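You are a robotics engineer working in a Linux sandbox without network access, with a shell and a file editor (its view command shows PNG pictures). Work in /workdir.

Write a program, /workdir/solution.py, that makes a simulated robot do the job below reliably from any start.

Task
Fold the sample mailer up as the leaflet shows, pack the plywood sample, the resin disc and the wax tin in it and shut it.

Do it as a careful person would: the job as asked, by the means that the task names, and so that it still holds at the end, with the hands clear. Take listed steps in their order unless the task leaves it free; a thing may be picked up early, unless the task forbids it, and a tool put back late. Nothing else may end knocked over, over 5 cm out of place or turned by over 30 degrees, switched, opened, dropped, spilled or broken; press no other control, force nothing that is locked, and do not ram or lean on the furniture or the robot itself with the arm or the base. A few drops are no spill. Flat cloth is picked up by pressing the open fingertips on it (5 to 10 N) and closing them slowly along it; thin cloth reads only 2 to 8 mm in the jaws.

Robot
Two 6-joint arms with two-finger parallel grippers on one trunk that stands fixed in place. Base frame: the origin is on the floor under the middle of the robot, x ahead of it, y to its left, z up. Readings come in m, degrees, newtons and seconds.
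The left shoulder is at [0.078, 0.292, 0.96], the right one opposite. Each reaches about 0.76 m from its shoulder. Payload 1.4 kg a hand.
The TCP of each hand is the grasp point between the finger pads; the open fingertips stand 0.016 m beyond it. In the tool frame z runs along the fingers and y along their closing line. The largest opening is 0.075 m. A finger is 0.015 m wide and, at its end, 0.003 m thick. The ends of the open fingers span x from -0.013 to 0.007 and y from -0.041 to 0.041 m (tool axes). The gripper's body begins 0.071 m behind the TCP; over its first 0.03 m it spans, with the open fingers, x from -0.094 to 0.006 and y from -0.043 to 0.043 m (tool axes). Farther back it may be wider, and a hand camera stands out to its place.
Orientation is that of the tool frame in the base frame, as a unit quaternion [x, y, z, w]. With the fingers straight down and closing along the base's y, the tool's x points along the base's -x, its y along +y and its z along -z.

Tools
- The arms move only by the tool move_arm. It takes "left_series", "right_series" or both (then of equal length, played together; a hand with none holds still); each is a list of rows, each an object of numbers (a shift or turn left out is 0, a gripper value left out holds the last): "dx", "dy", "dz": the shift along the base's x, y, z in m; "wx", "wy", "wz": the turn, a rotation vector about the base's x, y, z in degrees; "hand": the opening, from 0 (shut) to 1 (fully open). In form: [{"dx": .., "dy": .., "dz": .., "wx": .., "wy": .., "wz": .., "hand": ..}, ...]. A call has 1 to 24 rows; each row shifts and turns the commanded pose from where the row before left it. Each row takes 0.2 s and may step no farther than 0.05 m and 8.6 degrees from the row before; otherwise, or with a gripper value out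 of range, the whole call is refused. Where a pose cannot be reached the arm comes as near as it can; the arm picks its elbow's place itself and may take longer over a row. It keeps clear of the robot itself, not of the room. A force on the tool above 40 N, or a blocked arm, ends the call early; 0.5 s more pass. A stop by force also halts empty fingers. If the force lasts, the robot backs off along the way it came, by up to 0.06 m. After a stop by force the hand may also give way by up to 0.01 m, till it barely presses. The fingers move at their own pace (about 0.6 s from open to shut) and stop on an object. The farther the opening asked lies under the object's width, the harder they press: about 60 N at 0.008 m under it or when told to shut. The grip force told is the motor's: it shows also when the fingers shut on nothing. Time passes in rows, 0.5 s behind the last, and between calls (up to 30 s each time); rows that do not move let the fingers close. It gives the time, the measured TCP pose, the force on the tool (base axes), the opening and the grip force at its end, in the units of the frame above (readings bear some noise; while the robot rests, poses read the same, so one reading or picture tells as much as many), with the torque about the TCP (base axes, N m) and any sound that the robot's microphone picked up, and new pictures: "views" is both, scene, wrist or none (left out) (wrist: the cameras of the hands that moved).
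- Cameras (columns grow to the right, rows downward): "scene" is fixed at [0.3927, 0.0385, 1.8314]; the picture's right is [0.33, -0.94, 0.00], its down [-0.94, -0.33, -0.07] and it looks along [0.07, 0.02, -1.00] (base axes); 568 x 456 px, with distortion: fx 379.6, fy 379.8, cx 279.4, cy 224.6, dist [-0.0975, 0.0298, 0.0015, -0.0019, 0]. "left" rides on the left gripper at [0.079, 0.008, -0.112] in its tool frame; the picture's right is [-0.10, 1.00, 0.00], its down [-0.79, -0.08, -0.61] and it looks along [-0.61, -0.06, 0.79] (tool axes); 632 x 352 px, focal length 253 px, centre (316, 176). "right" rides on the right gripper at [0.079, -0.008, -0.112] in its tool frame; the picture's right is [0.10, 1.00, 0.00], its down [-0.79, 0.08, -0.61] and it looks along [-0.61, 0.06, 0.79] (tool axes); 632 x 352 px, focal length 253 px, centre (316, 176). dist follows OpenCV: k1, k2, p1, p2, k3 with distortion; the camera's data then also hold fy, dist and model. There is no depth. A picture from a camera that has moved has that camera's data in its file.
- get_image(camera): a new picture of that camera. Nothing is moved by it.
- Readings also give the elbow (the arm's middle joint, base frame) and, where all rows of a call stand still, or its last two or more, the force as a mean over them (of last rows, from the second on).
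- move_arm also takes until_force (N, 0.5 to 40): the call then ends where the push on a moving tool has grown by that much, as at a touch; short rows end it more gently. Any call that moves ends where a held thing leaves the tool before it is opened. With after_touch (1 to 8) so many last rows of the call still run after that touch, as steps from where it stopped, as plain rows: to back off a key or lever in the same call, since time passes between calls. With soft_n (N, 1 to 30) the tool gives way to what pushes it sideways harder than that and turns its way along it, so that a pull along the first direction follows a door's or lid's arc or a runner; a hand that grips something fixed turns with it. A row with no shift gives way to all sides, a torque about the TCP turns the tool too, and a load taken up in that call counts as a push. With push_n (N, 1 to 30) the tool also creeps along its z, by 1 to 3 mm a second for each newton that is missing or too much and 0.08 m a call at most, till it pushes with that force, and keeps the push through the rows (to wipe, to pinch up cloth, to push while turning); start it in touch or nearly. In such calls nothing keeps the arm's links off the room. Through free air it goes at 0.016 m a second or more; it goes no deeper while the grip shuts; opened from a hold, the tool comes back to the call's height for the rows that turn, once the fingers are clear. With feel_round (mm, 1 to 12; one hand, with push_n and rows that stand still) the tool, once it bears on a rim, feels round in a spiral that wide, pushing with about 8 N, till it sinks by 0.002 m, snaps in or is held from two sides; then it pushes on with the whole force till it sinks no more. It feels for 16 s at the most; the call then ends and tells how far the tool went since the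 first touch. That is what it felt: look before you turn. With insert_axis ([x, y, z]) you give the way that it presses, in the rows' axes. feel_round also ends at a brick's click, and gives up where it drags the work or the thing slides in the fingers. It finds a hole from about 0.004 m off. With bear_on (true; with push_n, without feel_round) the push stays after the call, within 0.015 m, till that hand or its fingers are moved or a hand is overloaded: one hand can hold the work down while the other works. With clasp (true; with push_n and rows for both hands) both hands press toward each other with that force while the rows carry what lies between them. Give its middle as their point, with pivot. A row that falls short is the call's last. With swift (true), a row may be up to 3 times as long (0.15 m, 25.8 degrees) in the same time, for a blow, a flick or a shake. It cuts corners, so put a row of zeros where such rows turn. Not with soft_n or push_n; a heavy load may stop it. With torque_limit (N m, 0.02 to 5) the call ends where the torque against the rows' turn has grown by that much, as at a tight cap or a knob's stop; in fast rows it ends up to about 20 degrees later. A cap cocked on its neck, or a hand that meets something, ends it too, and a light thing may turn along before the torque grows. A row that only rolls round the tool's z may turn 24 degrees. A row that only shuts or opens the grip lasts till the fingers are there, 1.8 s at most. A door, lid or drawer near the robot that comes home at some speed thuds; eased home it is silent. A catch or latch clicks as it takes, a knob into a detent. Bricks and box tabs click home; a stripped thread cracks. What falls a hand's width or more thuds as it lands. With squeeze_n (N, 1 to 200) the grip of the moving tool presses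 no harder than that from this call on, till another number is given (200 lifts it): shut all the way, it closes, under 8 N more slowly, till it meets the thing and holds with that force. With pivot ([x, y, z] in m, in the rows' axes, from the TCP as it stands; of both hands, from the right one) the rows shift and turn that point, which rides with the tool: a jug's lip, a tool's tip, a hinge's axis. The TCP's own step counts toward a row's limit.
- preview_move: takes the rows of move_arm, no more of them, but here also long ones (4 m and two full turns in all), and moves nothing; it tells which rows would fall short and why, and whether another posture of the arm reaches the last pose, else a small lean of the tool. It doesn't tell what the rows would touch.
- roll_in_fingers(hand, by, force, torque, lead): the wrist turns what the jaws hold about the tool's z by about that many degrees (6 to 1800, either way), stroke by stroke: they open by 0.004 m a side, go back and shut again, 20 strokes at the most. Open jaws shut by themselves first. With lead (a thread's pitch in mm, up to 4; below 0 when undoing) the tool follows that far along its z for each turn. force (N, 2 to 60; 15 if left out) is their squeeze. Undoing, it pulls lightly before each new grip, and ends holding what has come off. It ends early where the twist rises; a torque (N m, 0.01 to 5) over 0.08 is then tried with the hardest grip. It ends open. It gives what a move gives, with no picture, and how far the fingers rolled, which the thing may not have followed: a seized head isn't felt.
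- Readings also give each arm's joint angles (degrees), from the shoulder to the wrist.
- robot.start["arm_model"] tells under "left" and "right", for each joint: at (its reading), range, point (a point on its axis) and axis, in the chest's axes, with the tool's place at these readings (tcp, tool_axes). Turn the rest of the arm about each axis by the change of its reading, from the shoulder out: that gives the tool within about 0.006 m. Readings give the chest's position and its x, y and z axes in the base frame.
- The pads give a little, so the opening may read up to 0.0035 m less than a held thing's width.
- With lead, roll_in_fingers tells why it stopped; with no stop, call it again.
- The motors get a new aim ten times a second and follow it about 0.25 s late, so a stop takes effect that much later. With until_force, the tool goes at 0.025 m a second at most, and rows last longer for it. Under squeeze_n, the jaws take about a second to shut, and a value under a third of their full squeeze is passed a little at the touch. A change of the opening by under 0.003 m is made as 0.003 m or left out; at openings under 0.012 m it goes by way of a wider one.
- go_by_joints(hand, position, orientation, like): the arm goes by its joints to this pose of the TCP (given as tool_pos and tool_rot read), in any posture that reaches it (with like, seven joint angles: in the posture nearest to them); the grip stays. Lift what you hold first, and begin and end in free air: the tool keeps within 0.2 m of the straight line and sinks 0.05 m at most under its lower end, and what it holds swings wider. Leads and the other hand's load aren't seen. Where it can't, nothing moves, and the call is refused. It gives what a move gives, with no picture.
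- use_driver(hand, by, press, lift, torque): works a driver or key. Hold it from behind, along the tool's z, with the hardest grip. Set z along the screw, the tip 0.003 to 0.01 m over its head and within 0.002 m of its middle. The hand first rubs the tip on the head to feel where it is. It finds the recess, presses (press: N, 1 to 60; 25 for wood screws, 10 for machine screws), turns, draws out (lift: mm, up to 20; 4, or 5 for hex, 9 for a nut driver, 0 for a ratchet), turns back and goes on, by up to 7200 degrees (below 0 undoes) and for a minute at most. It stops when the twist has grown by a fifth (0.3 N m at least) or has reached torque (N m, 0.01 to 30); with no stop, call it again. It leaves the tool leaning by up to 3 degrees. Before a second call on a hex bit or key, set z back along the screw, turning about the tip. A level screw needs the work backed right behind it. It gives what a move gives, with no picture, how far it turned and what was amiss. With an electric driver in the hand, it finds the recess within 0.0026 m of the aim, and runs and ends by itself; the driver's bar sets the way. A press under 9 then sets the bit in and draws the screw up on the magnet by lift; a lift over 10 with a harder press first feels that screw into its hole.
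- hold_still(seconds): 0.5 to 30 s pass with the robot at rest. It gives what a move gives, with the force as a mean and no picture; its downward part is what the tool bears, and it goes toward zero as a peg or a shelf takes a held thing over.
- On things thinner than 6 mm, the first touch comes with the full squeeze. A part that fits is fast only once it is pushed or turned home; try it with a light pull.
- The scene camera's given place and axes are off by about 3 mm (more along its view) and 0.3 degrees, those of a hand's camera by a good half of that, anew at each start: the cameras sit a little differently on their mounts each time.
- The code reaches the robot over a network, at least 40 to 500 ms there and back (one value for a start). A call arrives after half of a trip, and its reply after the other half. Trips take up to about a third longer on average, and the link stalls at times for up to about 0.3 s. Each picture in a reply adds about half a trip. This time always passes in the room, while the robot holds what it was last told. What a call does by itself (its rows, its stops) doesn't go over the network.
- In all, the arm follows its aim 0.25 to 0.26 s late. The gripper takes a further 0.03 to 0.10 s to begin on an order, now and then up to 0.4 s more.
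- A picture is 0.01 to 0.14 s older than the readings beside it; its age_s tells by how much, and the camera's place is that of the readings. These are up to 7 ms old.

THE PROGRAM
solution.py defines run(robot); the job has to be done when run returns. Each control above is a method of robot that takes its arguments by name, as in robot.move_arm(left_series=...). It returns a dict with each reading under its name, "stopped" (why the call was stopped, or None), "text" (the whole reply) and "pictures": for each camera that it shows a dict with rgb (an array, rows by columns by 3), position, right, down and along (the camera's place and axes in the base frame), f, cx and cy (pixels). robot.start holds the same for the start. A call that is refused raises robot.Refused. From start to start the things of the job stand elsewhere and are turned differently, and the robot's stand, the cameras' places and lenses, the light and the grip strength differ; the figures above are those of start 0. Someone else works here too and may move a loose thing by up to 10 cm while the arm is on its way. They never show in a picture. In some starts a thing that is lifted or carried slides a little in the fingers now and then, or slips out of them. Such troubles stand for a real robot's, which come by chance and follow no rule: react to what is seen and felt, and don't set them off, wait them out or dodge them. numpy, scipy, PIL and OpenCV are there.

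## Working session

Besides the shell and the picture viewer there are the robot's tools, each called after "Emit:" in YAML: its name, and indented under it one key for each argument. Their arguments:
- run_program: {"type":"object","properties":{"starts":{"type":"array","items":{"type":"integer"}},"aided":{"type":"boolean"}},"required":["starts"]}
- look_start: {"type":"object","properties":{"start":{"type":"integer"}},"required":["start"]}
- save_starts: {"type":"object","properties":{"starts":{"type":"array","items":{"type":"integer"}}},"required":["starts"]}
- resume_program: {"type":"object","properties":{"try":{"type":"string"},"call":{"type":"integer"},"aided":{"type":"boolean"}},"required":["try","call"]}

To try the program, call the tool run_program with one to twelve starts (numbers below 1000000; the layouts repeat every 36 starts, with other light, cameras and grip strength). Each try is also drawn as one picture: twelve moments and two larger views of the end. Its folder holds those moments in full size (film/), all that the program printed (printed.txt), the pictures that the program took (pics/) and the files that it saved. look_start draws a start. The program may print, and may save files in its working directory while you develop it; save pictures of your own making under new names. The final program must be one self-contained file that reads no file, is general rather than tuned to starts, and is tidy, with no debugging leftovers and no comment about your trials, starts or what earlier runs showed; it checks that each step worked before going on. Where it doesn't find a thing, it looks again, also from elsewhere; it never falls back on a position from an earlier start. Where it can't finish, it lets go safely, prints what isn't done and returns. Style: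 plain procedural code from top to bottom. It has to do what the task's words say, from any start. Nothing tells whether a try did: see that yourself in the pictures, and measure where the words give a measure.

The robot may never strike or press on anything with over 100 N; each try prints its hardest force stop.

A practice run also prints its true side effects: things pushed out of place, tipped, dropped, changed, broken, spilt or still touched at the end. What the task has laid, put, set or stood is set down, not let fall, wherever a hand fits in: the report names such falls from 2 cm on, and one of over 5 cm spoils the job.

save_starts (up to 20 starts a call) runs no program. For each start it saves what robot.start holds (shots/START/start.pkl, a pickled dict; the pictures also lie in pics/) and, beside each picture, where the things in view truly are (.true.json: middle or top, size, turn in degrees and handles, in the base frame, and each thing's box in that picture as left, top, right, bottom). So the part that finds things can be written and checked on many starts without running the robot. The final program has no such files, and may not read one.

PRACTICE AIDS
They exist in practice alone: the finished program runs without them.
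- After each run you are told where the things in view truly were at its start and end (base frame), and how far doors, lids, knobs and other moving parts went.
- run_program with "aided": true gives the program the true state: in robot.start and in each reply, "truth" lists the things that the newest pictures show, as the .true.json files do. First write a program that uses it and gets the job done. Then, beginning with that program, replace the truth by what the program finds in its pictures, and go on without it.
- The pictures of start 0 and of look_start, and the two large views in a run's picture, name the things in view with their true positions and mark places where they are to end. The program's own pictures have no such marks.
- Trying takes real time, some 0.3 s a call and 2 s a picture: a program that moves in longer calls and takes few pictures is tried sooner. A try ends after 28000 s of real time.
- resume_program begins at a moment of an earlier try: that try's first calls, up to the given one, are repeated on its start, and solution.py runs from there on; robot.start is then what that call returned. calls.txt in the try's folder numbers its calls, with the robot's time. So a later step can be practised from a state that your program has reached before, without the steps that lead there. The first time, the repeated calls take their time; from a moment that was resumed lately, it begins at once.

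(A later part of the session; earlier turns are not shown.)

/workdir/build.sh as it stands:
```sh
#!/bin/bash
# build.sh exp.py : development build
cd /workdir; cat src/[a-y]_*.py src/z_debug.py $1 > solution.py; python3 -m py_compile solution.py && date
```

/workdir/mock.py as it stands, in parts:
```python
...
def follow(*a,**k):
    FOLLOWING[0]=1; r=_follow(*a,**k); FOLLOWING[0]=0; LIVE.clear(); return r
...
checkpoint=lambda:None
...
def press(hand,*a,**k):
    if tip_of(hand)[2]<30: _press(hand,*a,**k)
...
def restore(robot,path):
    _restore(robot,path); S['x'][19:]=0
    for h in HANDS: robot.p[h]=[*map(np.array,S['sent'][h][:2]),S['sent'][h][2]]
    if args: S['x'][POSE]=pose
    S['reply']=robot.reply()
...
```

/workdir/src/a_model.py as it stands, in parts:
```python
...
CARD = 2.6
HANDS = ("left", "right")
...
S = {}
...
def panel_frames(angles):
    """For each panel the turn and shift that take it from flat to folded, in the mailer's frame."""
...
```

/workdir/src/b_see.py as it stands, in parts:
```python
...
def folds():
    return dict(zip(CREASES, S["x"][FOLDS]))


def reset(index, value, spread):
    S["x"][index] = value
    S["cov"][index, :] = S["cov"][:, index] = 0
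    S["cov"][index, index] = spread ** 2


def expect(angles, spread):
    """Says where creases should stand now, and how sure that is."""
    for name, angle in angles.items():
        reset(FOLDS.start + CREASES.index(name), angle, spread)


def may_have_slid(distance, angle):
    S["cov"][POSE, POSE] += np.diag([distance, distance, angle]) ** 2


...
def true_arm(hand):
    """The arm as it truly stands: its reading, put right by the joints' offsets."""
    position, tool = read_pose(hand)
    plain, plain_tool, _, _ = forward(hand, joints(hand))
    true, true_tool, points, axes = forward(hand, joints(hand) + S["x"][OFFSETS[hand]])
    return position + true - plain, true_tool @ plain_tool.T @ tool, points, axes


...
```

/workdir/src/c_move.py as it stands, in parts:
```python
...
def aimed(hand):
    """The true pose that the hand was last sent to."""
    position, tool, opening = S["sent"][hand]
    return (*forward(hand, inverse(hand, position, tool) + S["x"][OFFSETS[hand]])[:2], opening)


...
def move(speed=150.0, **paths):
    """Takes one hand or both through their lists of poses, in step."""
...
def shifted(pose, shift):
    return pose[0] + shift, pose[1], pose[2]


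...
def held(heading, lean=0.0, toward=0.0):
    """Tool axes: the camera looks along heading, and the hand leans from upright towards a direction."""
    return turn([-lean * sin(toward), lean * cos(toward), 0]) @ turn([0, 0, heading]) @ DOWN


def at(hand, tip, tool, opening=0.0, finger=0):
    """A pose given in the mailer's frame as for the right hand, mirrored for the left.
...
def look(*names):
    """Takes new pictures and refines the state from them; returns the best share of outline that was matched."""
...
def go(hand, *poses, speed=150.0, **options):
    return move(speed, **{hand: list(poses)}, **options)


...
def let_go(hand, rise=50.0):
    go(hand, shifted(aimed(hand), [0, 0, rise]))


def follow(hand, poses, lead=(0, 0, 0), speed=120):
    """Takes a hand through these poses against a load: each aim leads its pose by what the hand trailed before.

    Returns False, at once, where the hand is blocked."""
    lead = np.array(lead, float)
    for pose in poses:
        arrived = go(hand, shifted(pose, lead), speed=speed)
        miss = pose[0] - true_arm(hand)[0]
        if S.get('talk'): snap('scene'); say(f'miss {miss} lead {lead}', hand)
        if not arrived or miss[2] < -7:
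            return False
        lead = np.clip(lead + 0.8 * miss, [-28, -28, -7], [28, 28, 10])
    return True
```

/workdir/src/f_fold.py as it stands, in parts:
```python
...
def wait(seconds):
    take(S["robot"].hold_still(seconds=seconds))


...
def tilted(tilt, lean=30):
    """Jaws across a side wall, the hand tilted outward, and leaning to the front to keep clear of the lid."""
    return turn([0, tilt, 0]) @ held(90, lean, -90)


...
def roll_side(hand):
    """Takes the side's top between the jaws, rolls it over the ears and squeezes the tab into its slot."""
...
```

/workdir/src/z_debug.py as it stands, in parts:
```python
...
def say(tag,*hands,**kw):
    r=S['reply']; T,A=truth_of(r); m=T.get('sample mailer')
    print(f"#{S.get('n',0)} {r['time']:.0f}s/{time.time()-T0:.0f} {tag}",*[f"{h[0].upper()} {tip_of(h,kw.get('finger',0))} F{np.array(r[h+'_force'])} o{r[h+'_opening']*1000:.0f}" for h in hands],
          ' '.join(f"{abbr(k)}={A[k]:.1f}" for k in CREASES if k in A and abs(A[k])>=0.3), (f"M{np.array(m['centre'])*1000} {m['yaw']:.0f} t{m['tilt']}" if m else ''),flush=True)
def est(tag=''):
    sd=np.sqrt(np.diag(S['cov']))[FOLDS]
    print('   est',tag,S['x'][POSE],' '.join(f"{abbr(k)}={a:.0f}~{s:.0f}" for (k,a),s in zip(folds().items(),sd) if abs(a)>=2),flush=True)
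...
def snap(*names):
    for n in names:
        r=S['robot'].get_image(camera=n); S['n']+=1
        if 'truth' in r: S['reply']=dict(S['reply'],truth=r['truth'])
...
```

View /workdir/v/b.png

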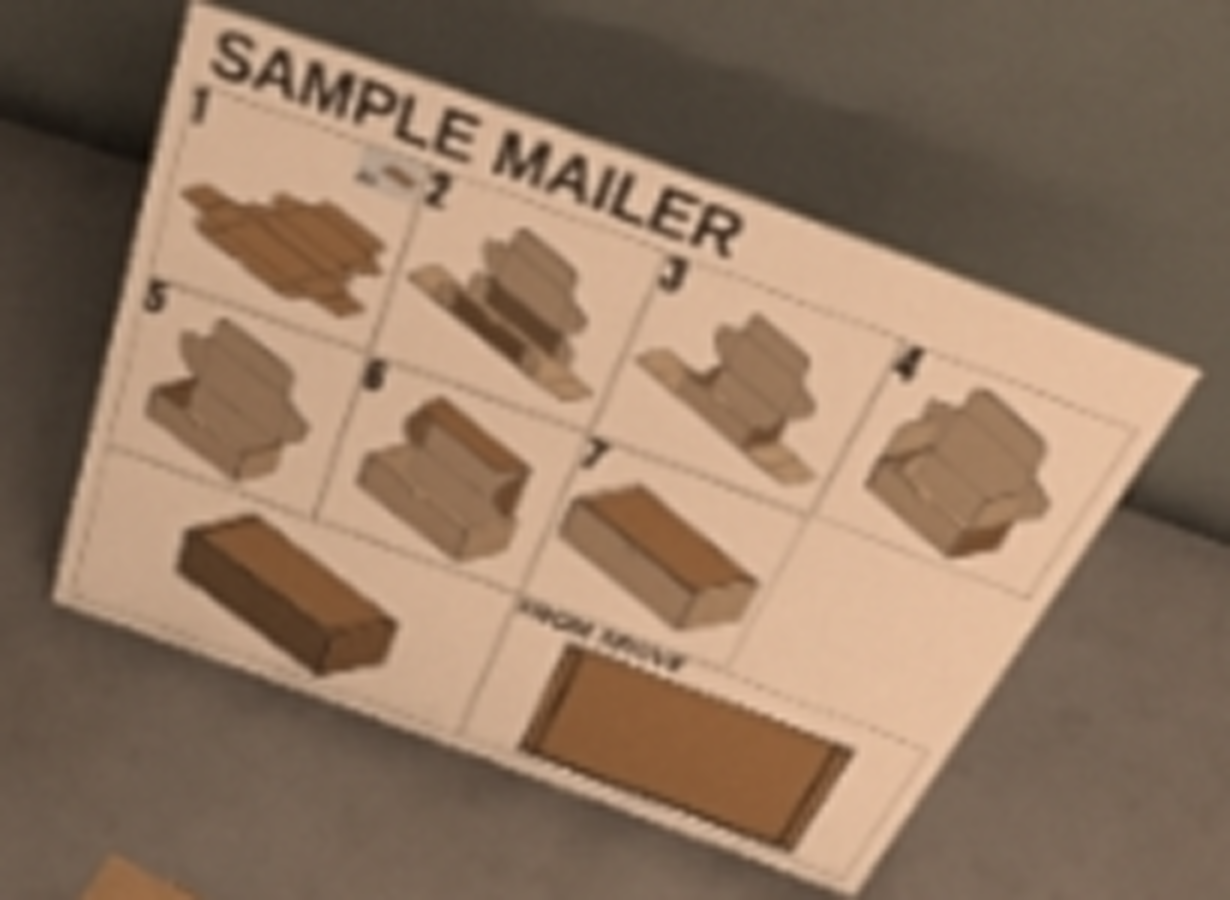

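View /workdir/v/a.png

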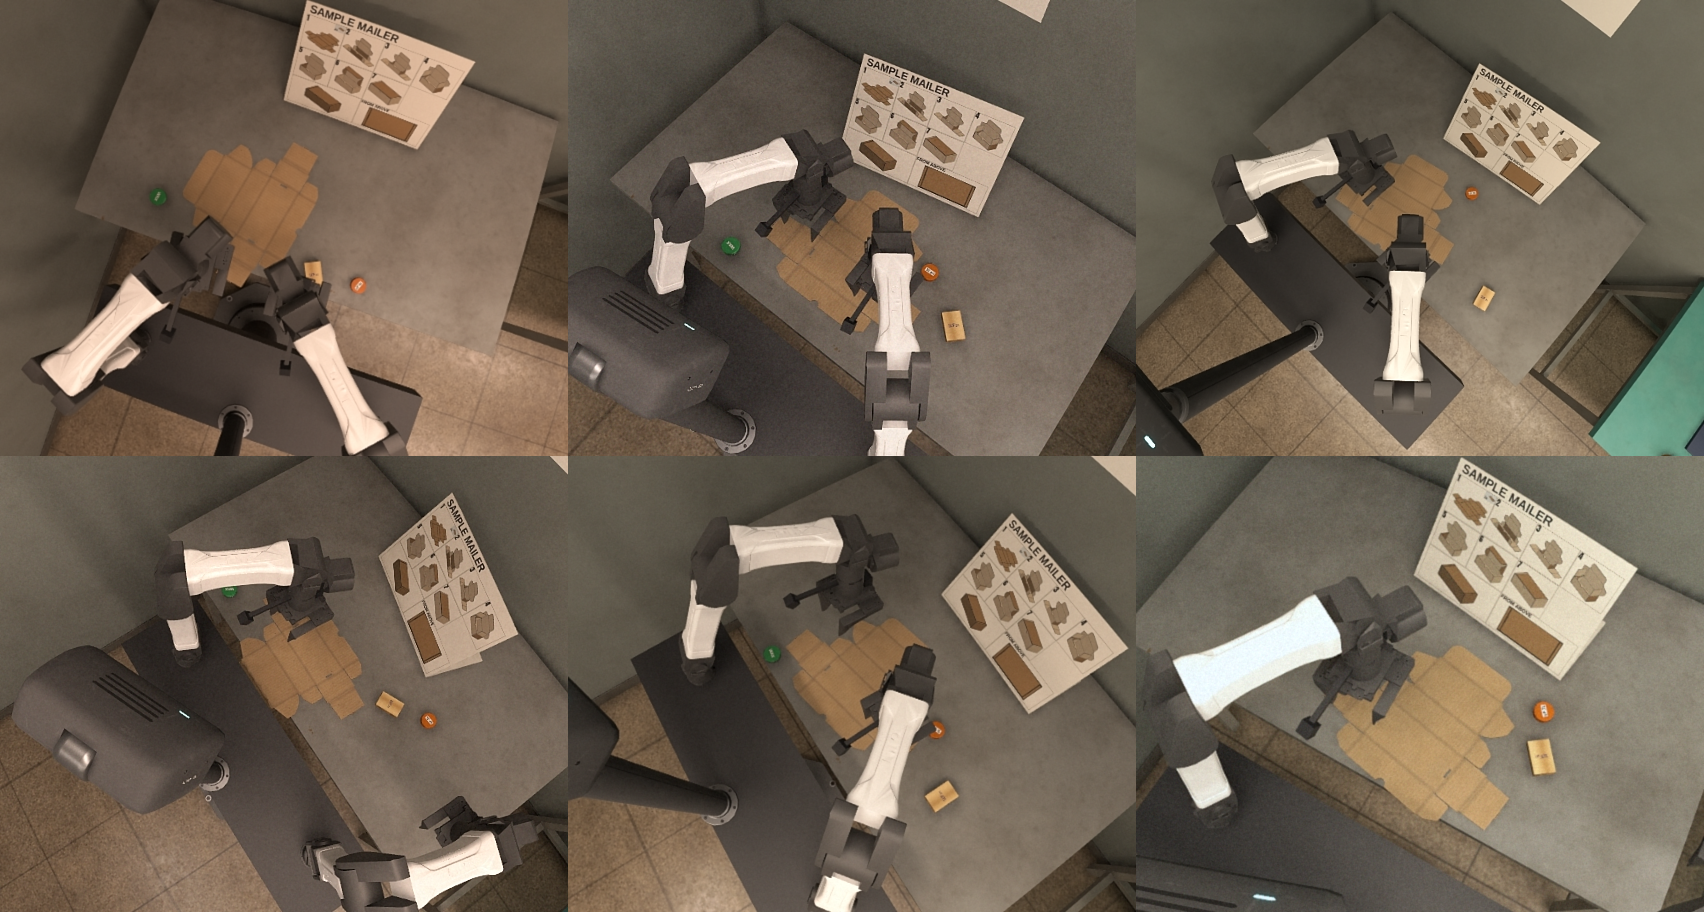

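```bash
cd /workdir
python3 - <<'E'
import re
p='src/c_move.py'; s=open(p).read()
s=s.replace('''        arrived = go(hand, shifted(pose, lead), speed=speed)
''','''        arrived = go(hand, shifted(pose, lead), speed=speed) or "left the tool" in S["reply"]["text"]
''')
open(p,'w').write(s)
E
cat > src/h_shut.py <<'E'


# ---------------------------------------------------------------- shutting

def grip_front(hand, x=42, lean=12, force=24):
    """Takes the front wall between the jaws and presses the box on the table."""
    tool = held(180, lean, 0)
    go(hand, at(hand, (x + 15, -60, 100), tool, 30), at(hand, (x + 8, -47.5, 72), tool, 30),
       at(hand, (x, -47.5, 38), tool, 30))
    go(hand, at(hand, (x, -47.5, 38), tool))
    press(hand, force, 5)
    say('front gripped', hand)


def free_front(hand):
    go(hand, shifted(aimed(hand), [0, 0, true_arm(hand)[0][2] - aimed(hand)[0][2]]))
    go(hand, (*aimed(hand)[:2], 30))
    let_go(hand, 55)


def fold_wing(hand):
    """Sweeps a wing forward with one finger, till the jaws can pinch it against the lid."""
    tool = held(180, 55, 0)
    r, shift = panel_frames(folds())["lid"]
    _, lid, z = r @ [0, 156, CARD / 2] + shift

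    def front_pad(x, y):
        return at(hand, (x, lid + y, z), tool, max(0, 14 - y), 1)

    go(hand, at(hand, (200, 0, 150), tool), front_pad(175, 30), front_pad(117, 30))
    say('behind', hand, finger=1)
    follow(hand, [front_pad(*place) for place in ((117, -5), (113, -22), (102, -34), (86, -39), (70, -36), (60, -28))])
    go(hand, at(hand, (58, lid - 4, z), tool, 42))
    go(hand, at(hand, (58, lid - 4, z), tool, 10))
    wait(3)
    snap('scene'); say('pinched', hand)
    go(hand, at(hand, (58, lid - 4, z), tool, 42))
    go(hand, front_pad(66, -36), front_pad(110, -40), at(hand, (200, 0, 150), tool, 54))
    expect({hand + " wing": 98}, 8)
E
cat > exp.py <<'E'


def experiment(robot):
    restore(robot,'/workdir/runs/051_start15/state_334.pkl')
    b,a='left','right'
    for j,v in enumerate([412,90,-94]): reset(j,v,1)
    roll_side(b)
    snap('scene'); say('free',b)
    let_go(a,80); go(a,at(a,(190,-20,120),tilted(10,24),70))
    may_have_slid(4,1.5); expect({'left wing':-4,'right wing':0},4); look('left','right','scene'); est(); checkpoint()
    S['talk']=1
    for a,b in (('right','left'),('left','right')):
        move(**{h:[at(h,(190,-40,130),held(180,30,0),30)] for h in HANDS})
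        grip_front(a)
        fold_wing(b)
        snap('scene'); say('free',a,b)
        if a=='right': free_front(a)
        may_have_slid(4,1.5); look('left','right','scene'); est()
    checkpoint()
E
./build.sh exp.py && python3 mock.py -p | cut -c1-250
```

```text
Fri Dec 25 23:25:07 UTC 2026
  WARN ['experiment:950', 'roll_side:817'] {'l left inner/finger': -1}
  WARN ['roll_side:819', 'follow:631'] {'l left outer/finger': 3, 'l left inner/finger': -1}
  WARN ['roll_side:819', 'follow:631'] {'l left outer/finger': 1, 'l left top/finger': -1, 'l left inner/finger': -1}
  WARN ['roll_side:819', 'follow:631'] {'l left front ear/finger': 2, 'l left inner/finger': -1}
  WARN ['roll_side:819', 'follow:631'] {'l left front ear/finger': 1, 'l left inner/finger': -1}
  WARN ['roll_side:819', 'follow:631'] {'l left front ear/finger': 1, 'l left inner/finger': -1}
  WARN ['roll_side:819', 'follow:631'] {'l left front ear/finger': 2, 'l left inner/finger': -1}
  WARN ['roll_side:819', 'follow:631'] {'l left inner/finger': -1}
  WARN ['roll_side:819', 'follow:631'] {'l left inner/finger': -1, 'l left inner/body': 2}
  WARN ['experiment:950', 'roll_side:824'] {'l left inner/finger': -1, 'l left inner/body': 0}
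  WARN ['experiment:950', 'roll_side:825'] {'l left front ear/finger': -1, 'l left inner/finger': 2, 'l left inner/body': 0}
  WARN ['experiment:950', 'roll_side:827'] {'l left inner/finger': -1, 'l left inner/body': 0}
  WARN ['experiment:950', 'roll_side:829'] {'l left outer/finger': 2, 'l left inner/finger': -1, 'l left inner/body': 0}
  WARN ['roll_side:831', 'seat:835'] {'l left inner/finger': -1}
  WARN ['experiment:957', 'grip_front:852'] {'r front/finger': -1}
  WARN ['experiment:958', 'fold_wing:872'] {'l j6': -5, 'l j4': 4}
  WARN ['fold_wing:874', 'follow:631'] {'l left wing/finger': -1}
  WARN ['fold_wing:874', 'follow:631'] {'hands body-yawmotor': 28}
  WARN ['experiment:958', 'fold_wing:875'] {'hands body-yawmotor': 26}
  WARN ['experiment:958', 'fold_wing:876'] {'l lid/finger': -1, 'l flap/finger': 0, 'l left wing/finger': -1, 'hands body-yawmotor': 26}
  WARN ['experiment:958', 'fold_wing:879'] {'hands body-yawmotor': 26}
  WARN ['experiment:958', 'fold_wing:880'] {'l j6': -5}
  WARN ['experiment:960', 'free_front:858'] {'r front/finger': -1}
  WARN ['experiment:956'] {'l j6': -1}
  WARN ['experiment:957', 'grip_front:852'] {'l front/finger': -1}
  WARN ['fold_wing:874', 'follow:631'] {'r right wing/finger': 0}
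  WARN ['experiment:958', 'fold_wing:876'] {'r lid/finger': -1, 'r flap/finger': -1, 'r right wing/finger': -1}
mock ok, sim time 73
```

```bash
cd /workdir && python3 - <<'E'
p='src/h_shut.py'; s=open(p).read()
s=s.replace("x=42, lean=12","x=48, lean=14")
s=s.replace("go(hand, at(hand, (200, 0, 150), tool), front_pad(175, 30), front_pad(117, 30))","go(hand, at(hand, (175, 20, 130), held(160, 50, 0)), at(hand, (160, lid + 30, z), held(165, 55, 0)), front_pad(117, 30))")
s=s.replace("at(hand, (200, 0, 150), tool, 54))","at(hand, (165, 0, 130), held(160, 50, 0), 54))")
open(p,'w').write(s)
E
sed -i 's/(190,-40,130),held(180,30,0)/(165,-40,130),held(160,30,0)/' exp.py; ./build.sh exp.py && python3 mock.py | cut -c1-250; python3 mock.py 325 0 -90 | cut -c1-200
```

```text
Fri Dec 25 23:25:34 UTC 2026
  WARN ['experiment:958', 'fold_wing:872'] {'l j4': 5}
mock ok, sim time 72
  WARN ['experiment:958', 'fold_wing:872'] {'l j4': 5}
mock ok, sim time 72
```

Emit:
resume_program:
  try: "051_start15"
  call: 334
  aided: true

```text
start 15: the program ran to its end; ended at 508 s after 100 calls; force stops 0; side effects: sample box front is still touched; picture: runs/052_start15/film.png
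truly, at the start (base frame, m): sample mailer middle [0.393, 0.075, 0.741], turned -89.0 degrees; plywood sample middle [0.452, -0.227, 0.749], turned -45.0 degrees; sample mailer inside top [0.397, 0.075, 0.743], turned -89.0 degrees; resin disc middle [0.531, -0.104, 0.748], turned 92.0 degrees; wax tin middle [0.273, 0.337, 0.749], turned 83.0 degrees; sample mailer right front ear middle [0.32, -0.041, 0.741], turned to -0.0 degrees (shut 90.0, open 0.0); sample mailer left front ear middle [0.318, 0.189, 0.741], turned to -0.0 degrees (shut 90.0, open 0.0); sample mailer left outer wall middle [0.392, 0.202, 0.741], turned to -0.0 degrees (shut 90.0, open 0.0); sample mailer right outer wall middle [0.394, -0.053, 0.741], turned to -0.0 degrees (shut 90.0, open 0.0); sample mailer right wall top middle [0.395, -0.085, 0.741], turned to -0.0 degrees (shut 90.0, open 0.0); sample mailer left wall top middle [0.392, 0.235, 0.741], turned to -0.0 degrees (shut 90.0, open 0.0); sample mailer right inner wall middle [0.395, -0.116, 0.741], turned to -0.0 degrees (shut 90.0, open 0.0); sample mailer front wall middle [0.318, 0.074, 0.741], turned to 0.0 degrees (shut 90.0, open 0.0); sample mailer left inner wall middle [0.391, 0.266, 0.741], turned to -0.0 degrees (shut 90.0, open 0.0); sample mailer left back ear middle [0.466, 0.191, 0.741], turned to 0.0 degrees (shut 90.0, open 0.0); sample mailer back wall middle [0.469, 0.076, 0.741], turned to -0.0 degrees (shut 90.0, open 0.0)
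truly, at the end (base frame, m): sample mailer middle [0.407, 0.091, 0.742], turned -94.0 degrees; plywood sample middle [0.452, -0.227, 0.749], turned -45.0 degrees; sample mailer inside top [0.411, 0.09, 0.743], turned -94.0 degrees; resin disc middle [0.531, -0.104, 0.748], turned 92.0 degrees; wax tin middle [0.273, 0.337, 0.749], turned 83.0 degrees; sample mailer front wall middle [0.361, 0.094, 0.77], turned to 90.7 degrees (shut 90.0, open 0.0); sample mailer left front ear middle [0.388, 0.188, 0.769], turned to 87.6 degrees (shut 90.0, open 0.0); sample mailer left inner wall middle [0.414, 0.194, 0.797], turned to 38.3 degrees (shut 90.0, open 0.0); sample mailer left outer wall middle [0.415, 0.208, 0.764], turned to 50.0 degrees (shut 90.0, open 0.0); sample mailer left back ear middle [0.441, 0.185, 0.769], turned to 84.8 degrees (shut 90.0, open 0.0); sample mailer left lid wing middle [0.44, 0.173, 0.844], turned to 96.8 degrees (shut 90.0, open 0.0); sample mailer left wall top middle [0.416, 0.224, 0.789], turned to 78.9 degrees (shut 90.0, open 0.0); sample mailer back wall middle [0.454, 0.088, 0.771], turned to 89.0 degrees (shut 90.0, open 0.0); sample mailer right lid wing middle [0.428, 0.004, 0.844], turned to 95.1 degrees (shut 90.0, open 0.0); sample mailer lid middle [0.455, 0.088, 0.845], turned to 0.7 degrees (shut 90.0, open 0.0); sample mailer right wall top middle [0.401, -0.004, 0.799], turned to 94.9 degrees (shut 90.0, open 0.0)
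truly, parts that move: sample mailer right front ear turns from 90 (shut) to 0 (open) degrees: -0 at the start, -0 to 89.4 on the way, 89.4 at the end; sample mailer left front ear turns from 90 (shut) to 0 (open) degrees: -0 at the start, -0 to 90 on the way, 87.6 at the end; sample mailer left outer wall turns from 90 (shut) to 0 (open) degrees: -0 at the start, -0 to 90.4 on the way, 50 at the end; sample mailer right outer wall turns from 90 (shut) to 0 (open) degrees: -0 at the start, -0 to 89.6 on the way, 89.5 at the end; sample mailer right wall top turns from 90 (shut) to 0 (open) degrees: -0 at the start, -0 to 94.9 on the way, 94.9 at the end; sample mailer left wall top turns from 90 (shut) to 0 (open) degrees: -0 at the start, -0 to 107 on the way, 78.9 at the end; sample mailer right inner wall turns from 90 (shut) to 0 (open) degrees: -0 at the start, -0 to 84.7 on the way, 84.4 at the end; sample mailer front wall turns from 90 (shut) to 0 (open) degrees: 0 at the start, 0 to 91.3 on the way, 90.7 at the end
 RBE=89.4 RO=89.5 RT=94.9 RI=84.4 M[410.  91. 742.] -94 t0
   pic 401 left 0.67
   pic 403 scene 0.0
   est  [408.9  82.8 -93.5] front=88~1 back=87~0 LFE=90~1 LBE=90~1 LW=94~8 LO=87~2 LT=90~3 LI=90~3 RFE=90~1 RBE=90~1 RO=88~1 RT=91~3 RI=90~3
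#411 486s/217 front gripped L [ 49.  -48.9  35.7] F[-2.9  2.8 22.6] o2 front=90.4 back=88.6 LFE=87.7 LBE=84.5 LW=96.8 LO=50.2 LT=78.5 LI=38.3 RT=94.9 M[407.  91. 741.] -94 t0
#412 489s/222 behind R [117.7  78.7 110.1] F[ 1.1 -0.7 -1.2] o0 front=90.5 back=88.6 LFE=87.7 LBE=84.5 LW=96.8 LO=50.2 LT=78.5 LI=38.3 RT=94.9 M[407.  91. 742.] -94 t0
#414 490s/225 miss [-2.1  2.1  1.1] lead [0. 0. 0.] R [119.   58.  109.6] F[4.6 0.1 0.1] o19 front=90.5 back=89.7 LFE=87.7 LBE=85.4 LW=96.8 LO=50.1 LT=78.5 LI=38.3 RW=5.8 RO=89.5 RT=94.9 M[407.  91. 742.] -94 t0
#416 491s/229 miss [-4.2  2.4  1.2] lead [-1.7  1.7  0.9] R [115.3  51.8 109.4] F[-2.6 -1.8 -0.4] o36 front=91.3 back=91.3 LFE=87.7 LBE=86.8 LW=96.8 LO=50.1 LT=78.9 LI=38.3 RW=13.2 RO=89.6 RT=94.9 M[407.  91. 742.] -94 t1
#418 493s/233 miss [-0.4  0.2  1.1] lead [-5.   3.6  1.8] R [102.4  41.8 109.4] F[ 4.  -2.3 -2.1] o48 front=91.3 LFE=87.7 LBE=86.8 LW=96.8 LO=50.1 LT=79.0 LI=38.3 RW=49.5 RO=89.6 RT=94.9 RI=84.4 M[407.  91. 742.] -94 t1
#420 494s/238 miss [ 2.8  0.3 -0.6] lead [-5.4  3.8  2.6] R [ 86.6  36.1 111.2] F[-3.2 -3.   0.3] o53 front=91.3 LFE=87.7 LBE=86.8 LW=96.8 LO=50.1 LT=79.0 LI=38.3 RW=83.6 RO=89.6 RT=94.9 RI=84.4 M[407.  91. 742.] -94 t1
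#422 496s/244 miss [ 4.8 -3.  -0.3] lead [-3.1  4.1  2.1] R [ 67.4  35.2 110.9] F[-3.3 -2.5 -0.2] o50 front=90.6 lid=-0.3 LFE=87.7 LBE=85.5 LW=96.8 LO=50.1 LI=38.3 RW=111.7 RO=89.5 RT=94.9 RI=84.4 M[407.  91. 741.] -94 t0
#424 497s/250 miss [ 2.3 -1.1 -1.1] lead [0.7 1.7 1.9] R [ 59.1  41.7 111.7] F[-3.5 -3.2  0.4] o42 front=90.6 lid=-1.3 flap=1.1 LFE=87.6 LBE=84.8 LO=50.1 LT=79.0 LI=38.3 RW=127.8 RT=94.9 RI=84.4 M[407.  91. 741.] -94 t0
#428 503s/268 pinched R [ 57.5  46.5 111.4] F[-1.8 -0.6 -0.1] o10 front=90.7 lid=1.1 flap=1.2 LFE=87.6 LBE=84.8 LW=96.8 LO=50.0 LT=78.9 LI=38.3 RW=164.2 RT=94.9 M[407.  91. 742.] -94 t0
#431 507s/278 free L [ 49.  -48.3  35.6] F[-2.3  1.3 24.4] o2 R [162.1   0.2 132.1] F[ 5.6  1.6 -1.7] o54 front=90.7 back=89.0 lid=0.7 LFE=87.6 LBE=84.8 LW=96.8 LO=50.0 LT=78.9 LI=38.3 RW=95.1 RT=94.9 M[407.  91. 742.] -94 t0
   pic 432 left 0.0
   est  [406.4  93.  -93.2] front=89~0 back=88~0 LFE=90~1 LBE=90~1 LW=95~8 LO=87~2 LT=90~3 LI=90~3 RFE=90~1 RBE=90~1 RW=98~8 RO=88~1 RT=91~3 RI=90~3
   checkpoint 434
```

```bash
cd /workdir && head -32 runs/052_start15/printed.txt | cut -c1-250
```

```text
#336 416s/47 before L [149.9 -17.   13.5] F[-1.2  0.   1.2] o54 front=88.4 LFE=87.6 LBE=84.4 LO=52.1 LT=107.0 LI=4.4 RFE=89.4 RBE=89.4 RO=89.5 RT=94.8 RI=84.5 M[412.  90. 741.] -94 t0
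#338 417s/50 miss [ 1.1 -2.1  2.1] lead [0. 0. 0.] L [119.4 -18.   47.2] F[ 2.7  2.2 -1.8] o54 front=88.4 LFE=87.6 LBE=83.6 LO=47.4 LT=99.6 LI=4.5 RFE=89.4 RBE=89.4 RO=89.5 RT=94.8 RI=84.5 M[412.  90. 741.] -94 t0
#340 419s/53 miss [ 0.2 -2.6  2. ] lead [ 0.9 -1.7  1.7] L [101.1 -17.1  62.1] F[ 1.8  1.  -4.3] o54 front=88.5 LFE=87.6 LBE=86.8 LO=69.1 LT=79.0 LI=3.9 RFE=89.4 RBE=89.4 RO=89.5 RT=94.8 RI=84.5 M[412.  90. 741.] -94 t0
#342 420s/55 miss [ 0.  -1.5 -0.4] lead [ 1.  -3.8  3.3] L [ 84.4 -16.4  68.9] F[0.7 4.2 0.2] o54 front=88.5 LFE=90.0 LBE=90.0 LO=90.4 LT=78.6 LI=3.8 RFE=89.4 RBE=89.4 RO=89.5 RT=94.8 RI=84.5 M[412.  90. 741.] -94 t0
#344 421s/59 miss [ 0.1 -1.2 -0.4] lead [ 1.1 -5.   2.9] L [ 79.2 -14.5  64.8] F[-1.8  3.6 -0.9] o54 front=88.5 LFE=90.0 LBE=90.0 LO=90.4 LT=78.6 LI=3.8 RFE=89.4 RBE=89.4 RO=89.5 RT=94.8 RI=84.5 M[412.  90. 741.] -94 t0
#346 423s/63 miss [ 1.   1.1 -1.3] lead [ 1.1 -6.   2.6] L [ 74.6 -12.3  54.1] F[-2.4  2.6 -0.2] o51 front=88.5 LFE=89.9 LBE=89.9 LO=90.4 LT=90.4 LI=4.3 RFE=89.4 RBE=89.4 RO=89.5 RT=94.8 RI=84.5 M[412.  90. 741.] -94 t0
#348 424s/66 miss [-0.   3.6 -2.6] lead [ 1.9 -5.1  1.6] L [75.4 -8.1 41.4] F[-2.7  2.9  2.3] o46 front=88.5 LFE=90.0 LBE=90.0 LO=90.4 LT=100.0 LI=20.7 RFE=89.4 RBE=89.4 RO=89.5 RT=94.8 RI=84.5 M[412.  90. 741.] -94 t0
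#350 426s/71 miss [-2.8  3.3 -1.9] lead [ 1.9 -2.2 -0.5] L [81.8 -4.9 30. ] F[-1.5 -0.1  3.5] o36 front=88.5 back=88.2 LFE=90.0 LBE=90.0 LO=90.4 LT=99.7 LI=43.9 RFE=89.4 RBE=89.4 RO=89.5 RT=94.8 RI=84.5 M[412.  90. 741.] -94 t0
#352 427s/74 miss [-4.3  3.2 -2.5] lead [-0.3  0.4 -2. ] L [87.9 -3.2 24.6] F[-1.  -1.5  9.1] o24 front=88.5 back=88.2 LFE=89.8 LBE=89.8 LO=90.3 LT=99.6 LI=58.4 RFE=89.4 RBE=89.4 RO=89.5 RT=94.8 RI=84.5 M[412.  90. 741.] -94 t0
#354 430s/77 squeezed L [89.5 -3.  24.1] F[-3.7  0.4 11.3] o21 front=88.5 back=88.2 LFE=89.3 LBE=89.3 LO=89.4 LT=92.2 LI=69.9 RFE=89.4 RBE=89.4 RO=89.5 RT=94.8 RI=84.5 M[412.  90. 741.] -94 t0
#357 431s/81 open 88.16991328353781 L [86.1 -4.7 22. ] F[-1.4  1.   1.2] o30 front=88.5 back=88.2 LFE=89.3 LBE=89.3 LO=88.9 LT=98.1 LI=58.6 RFE=89.4 RBE=89.4 RO=89.5 RT=94.8 RI=84.5 M[412.  91. 741.] -94 t0
#360 434s/87 pressed L [87.4 -7.6 66.5] F[-1.1  0.6  9.8] o0 front=88.5 LFE=87.7 LBE=84.5 LW=-3.8 LO=50.6 LT=76.2 LI=41.7 RFE=89.4 RBE=89.4 RO=89.5 RT=94.8 RI=84.5 M[412.  91. 741.] -94 t0
#362 436s/91 free L [172.4  -8.3 110.4] F[ 0.  -0.8 -1.5] o0 front=88.5 back=88.2 lid=-1.3 LW=-3.8 LO=50.6 LT=76.2 LI=38.4 RFE=89.4 RBE=89.4 RO=89.5 RT=94.8 RI=84.5 M[412.  91. 741.] -94 t0
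   est  [411.9  92.  -93.5] front=86~2 back=88~1 LFE=90~1 LBE=90~1 LW=-2~1 LO=87~2 LT=90~3 LI=90~3 RFE=90~1 RBE=90~1 RO=88~1 RT=90~3 RI=90~3
   checkpoint 367
#377 452s/123 front gripped R [ 49.  -46.2  38.2] F[ 0.6  0.1 22.7] o2 front=88.8 back=88.3 lid=-1.1 LW=-3.8 LT=76.2 LI=38.3 RFE=89.4 RBE=89.4 RO=89.5 RT=94.8 RI=84.5 M[409.  90. 742.] -94 t0
#378 454s/130 behind L [117.4  79.8 109.5] F[ 7.2  1.6 -1.2] o0 front=88.8 back=88.3 LBE=84.3 LW=-3.8 LT=76.2 LI=38.3 RFE=89.4 RBE=89.4 RO=89.5 RT=94.8 RI=84.5 M[409.  90. 742.] -94 t0
#380 455s/135 miss [ 0.  -0.3  1.7] lead [0. 0. 0.] L [117.3  55.7 109.1] F[0.8 0.4 0. ] o19 front=89.3 back=89.4 LBE=85.2 LW=8.1 LT=76.2 LI=38.3 RFE=89.4 RBE=89.4 RO=89.5 RT=94.8 RI=84.5 M[409.  90. 742.] -94 t1
#382 456s/139 miss [-2.9 -1.   0.6] lead [ 0.  -0.2  1.3] L [114.2  50.2 110.1] F[ 4.6  3.2 -1.7] o36 front=90.3 back=91.2 LBE=86.7 LW=18.9 LT=76.2 LI=38.3 RFE=89.4 RBE=89.4 RO=89.6 RT=94.9 RI=84.4 M[409.  90. 743.] -94 t2
#384 458s/146 miss [-2.7 -1.3  1.2] lead [-2.3 -1.1  1.8] L [103.6  44.  109.4] F[5.3 4.6 0.7] o48 front=91.3 LBE=86.8 LW=52.7 LO=50.3 LT=78.1 LI=38.6 RFE=89.4 RBE=89.4 RO=89.6 RT=94.9 RI=84.4 M[409.  90. 744.] -94 t3
#386 460s/152 miss [6.4 0.8 0.5] lead [-4.5 -2.1  2.8] L [ 85.   32.3 110. ] F[ 2.5  1.7 -1.1] o53 front=89.9 lid=0.3 LBE=86.0 LW=102.0 LT=78.5 LI=38.4 RFE=89.4 RBE=89.4 RO=89.5 RT=94.9 RI=84.4 M[409.  90. 742.] -94 t1
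#388 461s/157 miss [ 1.9 -1.1 -1.6] lead [ 0.7 -1.5  3.2] L [ 71.1  38.2 112.2] F[-2.6  1.1  0.5] o50 front=89.2 lid=-0.8 LBE=85.4 LW=123.1 LT=78.5 LI=38.4 RFE=89.4 RBE=89.4 RO=89.5 RT=94.9 RI=84.4 M[410.  90. 742.] -94 t0
#390 463s/162 miss [-0.2  0.6 -0.2] lead [ 2.1 -2.4  1.9] L [ 59.5  44.3 110.8] F[-3.   1.4  0.3] o42 front=88.9 lid=-1.5 flap=1.2 LBE=85.1 LW=142.6 LI=38.4 RFE=89.4 RBE=89.4 RO=89.5 RT=94.9 RI=84.4 M[410.  90. 742.] -94 t0
#394 469s/179 pinched L [ 59.2  45.3 108.9] F[0.8 1.4 0. ] o10 front=88.9 lid=0.3 flap=1.2 LBE=84.4 LW=167.4 LI=38.4 RFE=89.4 RBE=89.4 RO=89.5 RT=94.9 RI=84.4 M[410.  91. 742.] -94 t0
#397 472s/190 free R [ 48.6 -45.7  38.2] F[-1.3 -2.1 21.2] o2 L [164.4   0.7 129.2] F[ 3.3  1.6 -2. ] o54 front=88.9 back=88.5 LW=96.9 LT=78.5 LI=38.4 RFE=89.4 RBE=89.4 RO=89.5 RT=94.9 RI=84.4 M[410.  91. 742.] -94 t0
   pic 401 left 0.67
   pic 403 scene 0.0
   est  [408.9  82.8 -93.5] front=88~1 back=87~0 LFE=90~1 LBE=90~1 LW=94~8 LO=87~2 LT=90~3 LI=90~3 RFE=90~1 RBE=90~1 RO=88~1 RT=91~3 RI=90~3
#411 486s/217 front gripped L [ 49.  -48.9  35.7] F[-2.9  2.8 22.6] o2 front=90.4 back=88.6 LFE=87.7 LBE=84.5 LW=96.8 LO=50.2 LT=78.5 LI=38.3 RT=94.9 M[407.  91. 741.] -94 t0
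#412 489s/222 behind R [117.7  78.7 110.1] F[ 1.1 -0.7 -1.2] o0 front=90.5 back=88.6 LFE=87.7 LBE=84.5 LW=96.8 LO=50.2 LT=78.5 LI=38.3 RT=94.9 M[407.  91. 742.] -94 t0
#414 490s/225 miss [-2.1  2.1  1.1] lead [0. 0. 0.] R [119.   58.  109.6] F[4.6 0.1 0.1] o19 front=90.5 back=89.7 LFE=87.7 LBE=85.4 LW=96.8 LO=50.1 LT=78.5 LI=38.3 RW=5.8 RO=89.5 RT=94.9 M[407.  91. 742.] -94 t0
#416 491s/229 miss [-4.2  2.4  1.2] lead [-1.7  1.7  0.9] R [115.3  51.8 109.4] F[-2.6 -1.8 -0.4] o36 front=91.3 back=91.3 LFE=87.7 LBE=86.8 LW=96.8 LO=50.1 LT=78.9 LI=38.3 RW=13.2 RO=89.6 RT=94.9 M[407.  91. 742.] -94 t1
```

View /workdir/runs/052_start15/film.png

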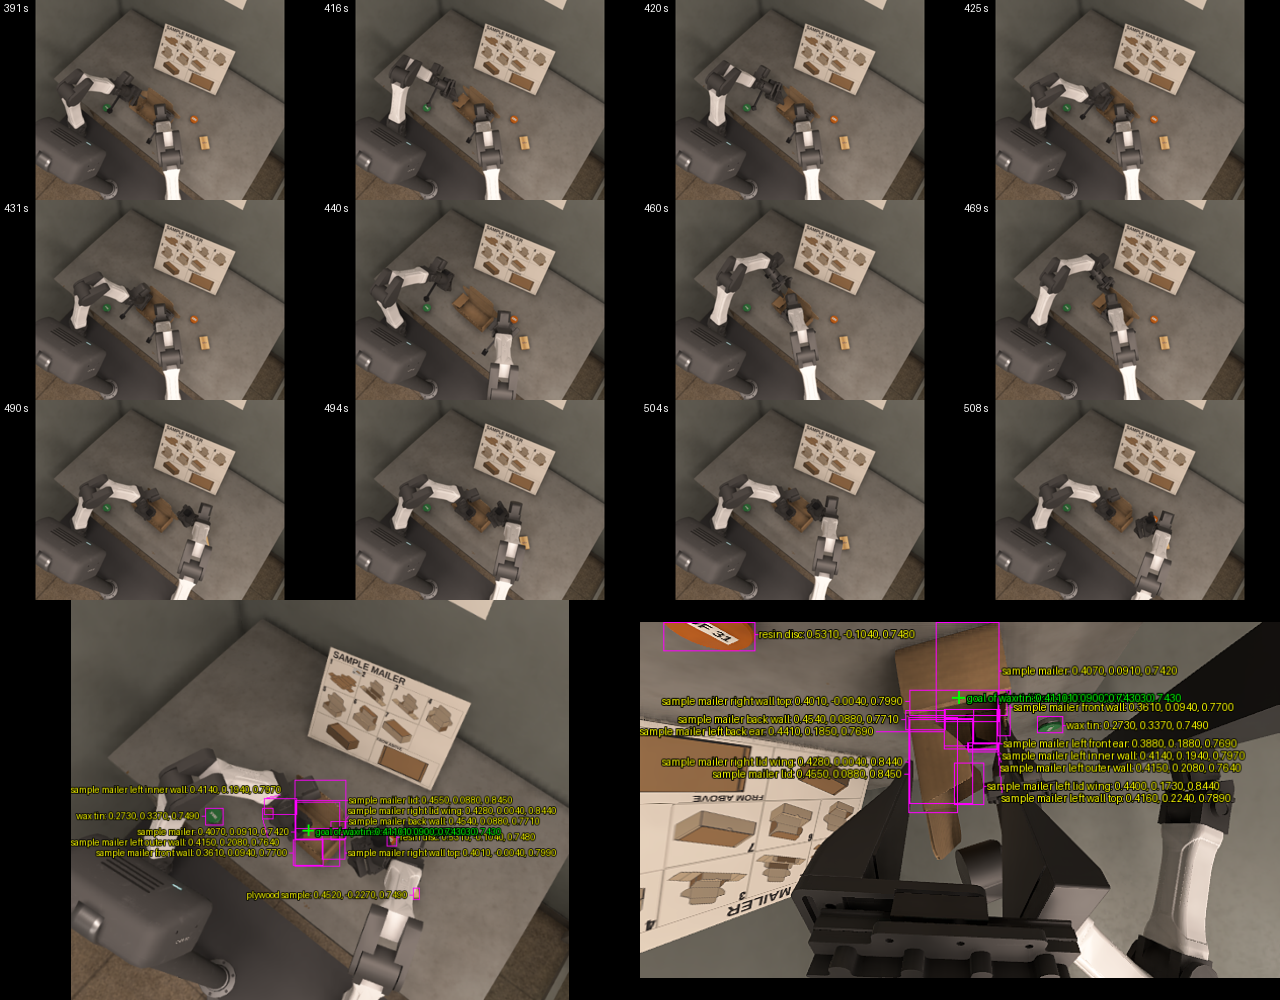

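```bash
cd /workdir && for r in 045 046 047; do echo == $r; grep -E "miss|squeez|open|press|click|!!" runs/${r}_start15/printed.txt | sed -E 's/front=[^ ]* //; s/back=[^ ]* //; s/L[FB]E=[^ ]* //g; s/R[FB]E=[^ ]* //g; s/LW=[^ ]* //' | cut -c1-190 | tail -12; done; grep -n -A22 "^def roll_side" runs/046_start15/solution.py
```

```text
== 045
#253 326s/77 miss [ 0.5 -0.3  0.7] lead [0. 0. 0.] R [116.   -8.5  54.5] F[-3.1 -2.3  1.3] o54 RO=47.7 RT=91.7 RI=5.9 M[400.  86. 741.] -91 t0
#255 327s/80 miss [-0.8  1.7  2.1] lead [ 0.4 -0.2  0.5] R [100.2  -7.2  63. ] F[-1.  -2.1 -1.9] o54 RO=69.0 RT=75.8 RI=5.4 M[400.  86. 741.] -91 t0
#257 328s/84 miss [-1.   2.1  1.1] lead [-0.3  1.2  2.2] R [84.9 -6.9 67.3] F[ 4.4 -0.6 -4. ] o54 RO=89.0 RT=74.8 RI=5.4 M[400.  86. 741.] -91 t0
#259 330s/87 miss [-0.3  2.8 -0. ] lead [-1.1  2.8  3. ] R [80.8 -8.1 64.2] F[-1.4 -2.8 -2.3] o54 RO=89.2 RT=73.7 RI=5.4 M[400.  86. 741.] -91 t0
#261 331s/91 miss [ 0.4  1.3 -3.9] lead [-1.3  5.1  3. ] R [77.1 -8.2 56.5] F[-3.3 -3.8  3.5] o52 RO=90.8 RT=76.8 RI=14.0 M[400.  86. 741.] -91 t0
#263 333s/95 miss [-0.2 -0.7 -2. ] lead [-1.   6.1 -0.1] R [78.6 -5.9 40.7] F[-2.  -5.6  4.1] o46 RO=90.7 RT=80.1 RI=43.3 M[401.  86. 741.] -91 t0
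#265 334s/99 miss [-1.2 -1.2 -0.3] lead [-1.2  5.5 -1.7] R [84.  -4.7 28.4] F[1.  1.  2.6] o36 RO=90.7 RT=81.1 RI=64.3 M[401.  86. 741.] -91 t0
#267 336s/103 miss [-0.6 -0.6  0.8] lead [-2.1  4.5 -1.9] R [90.7 -5.3 21.2] F[-2.1 -3.2  2.4] o22 RO=90.6 RT=79.9 RI=84.5 M[401.  86. 741.] -91 t0
#271 341s/114 squeezed R [97.9 -4.4 20.9] F[-1.7 -2.9  0.5] o9 RO=90.1 RT=69.9 RI=110.2 M[401.  86. 741.] -91 t0
#275 344s/121 open R [95.9 -4.5 21.8] F[-1.8 -2.6  0.2] o34 RO=89.5 RT=77.9 RI=101.3 M[401.  86. 741.] -91 t0
== 046
   !! 293 ['heard: click']
    press(b,f); show(f'press {f}')
  File "solution.py", line 519, in press
    raise Trouble(f"the {hand} hand finds nothing firm to press on")
<run_path>.Trouble: the right hand finds nothing firm to press on
== 047
   !! 282 ['heard: click']
#288 355s/20 pressed R [95.6  1.3 61.3] F[-3.9 -2.1 12.1] o0 RO=89.7 RT=94.8 RI=85.6 M[402.  85. 741.] -91 t0
   !! 312 ['stopped in row 1 (left hand): the force on the tool passed its limit at 42 N (the readings are from after the stop); the commanded pose is now the measured one']
    press(hand, 10, 4)
  File "solution.py", line 520, in press
    raise Trouble(f"the {hand} hand finds nothing firm to press on")
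<run_path>.Trouble: the left hand finds nothing firm to press on
809:def roll_side(hand):
810-    """Takes the side's top between the jaws, rolls it over the ears and squeezes the tab into its slot."""
811-    def jaws(x, z, tilt, opening):
812-        return at(hand, (x, -6, z), tilted(tilt), opening, -1)
813-
814-    go(hand, jaws(205, 52, 52, 54), jaws(170, 40, 52, 54), jaws(152, 28, 52, 54))
815-    snap('scene'); say('before', hand, finger=-1)
816-    if not follow(hand, [jaws(*values) for values in (
817-            (133, 34, 52, 54), (115, 44, 52, 54), (100, 48, 50, 54), (99, 48, 38, 54), (100, 44, 20, 52), (102, 38, 2, 46),
818-            (103, 28, 0, 36), (103, 22, 0, 24))]):
819-        raise Trouble('blocked')
820-    go(hand, at(hand, (95, -6, 21), tilted(0), 24))
821-    go(hand, at(hand, (95, -6, 21), tilted(0), 0), squeeze_n=45)
822-    wait(1)
823-    snap('scene'); say('squeezed', hand)
824-    go(hand, at(hand, (95, -6, 21), tilted(0), 12), squeeze_n=200)
825-    snap('scene'); say('eased', hand)
826-    checkpoint()
827-    go(hand, at(hand, (95, -6, 21), tilted(0), 34))
828-    snap('scene'); say('open', hand)
829-    go(hand, at(hand, (95, -30, 80), tilted(0), 34), at(hand, (170, -30, 100), tilted(0), 34))
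830-    expect({hand + " " + name: 90 for name in ("outer", "top", "inner")}, 3)
831-# ==== development only
```

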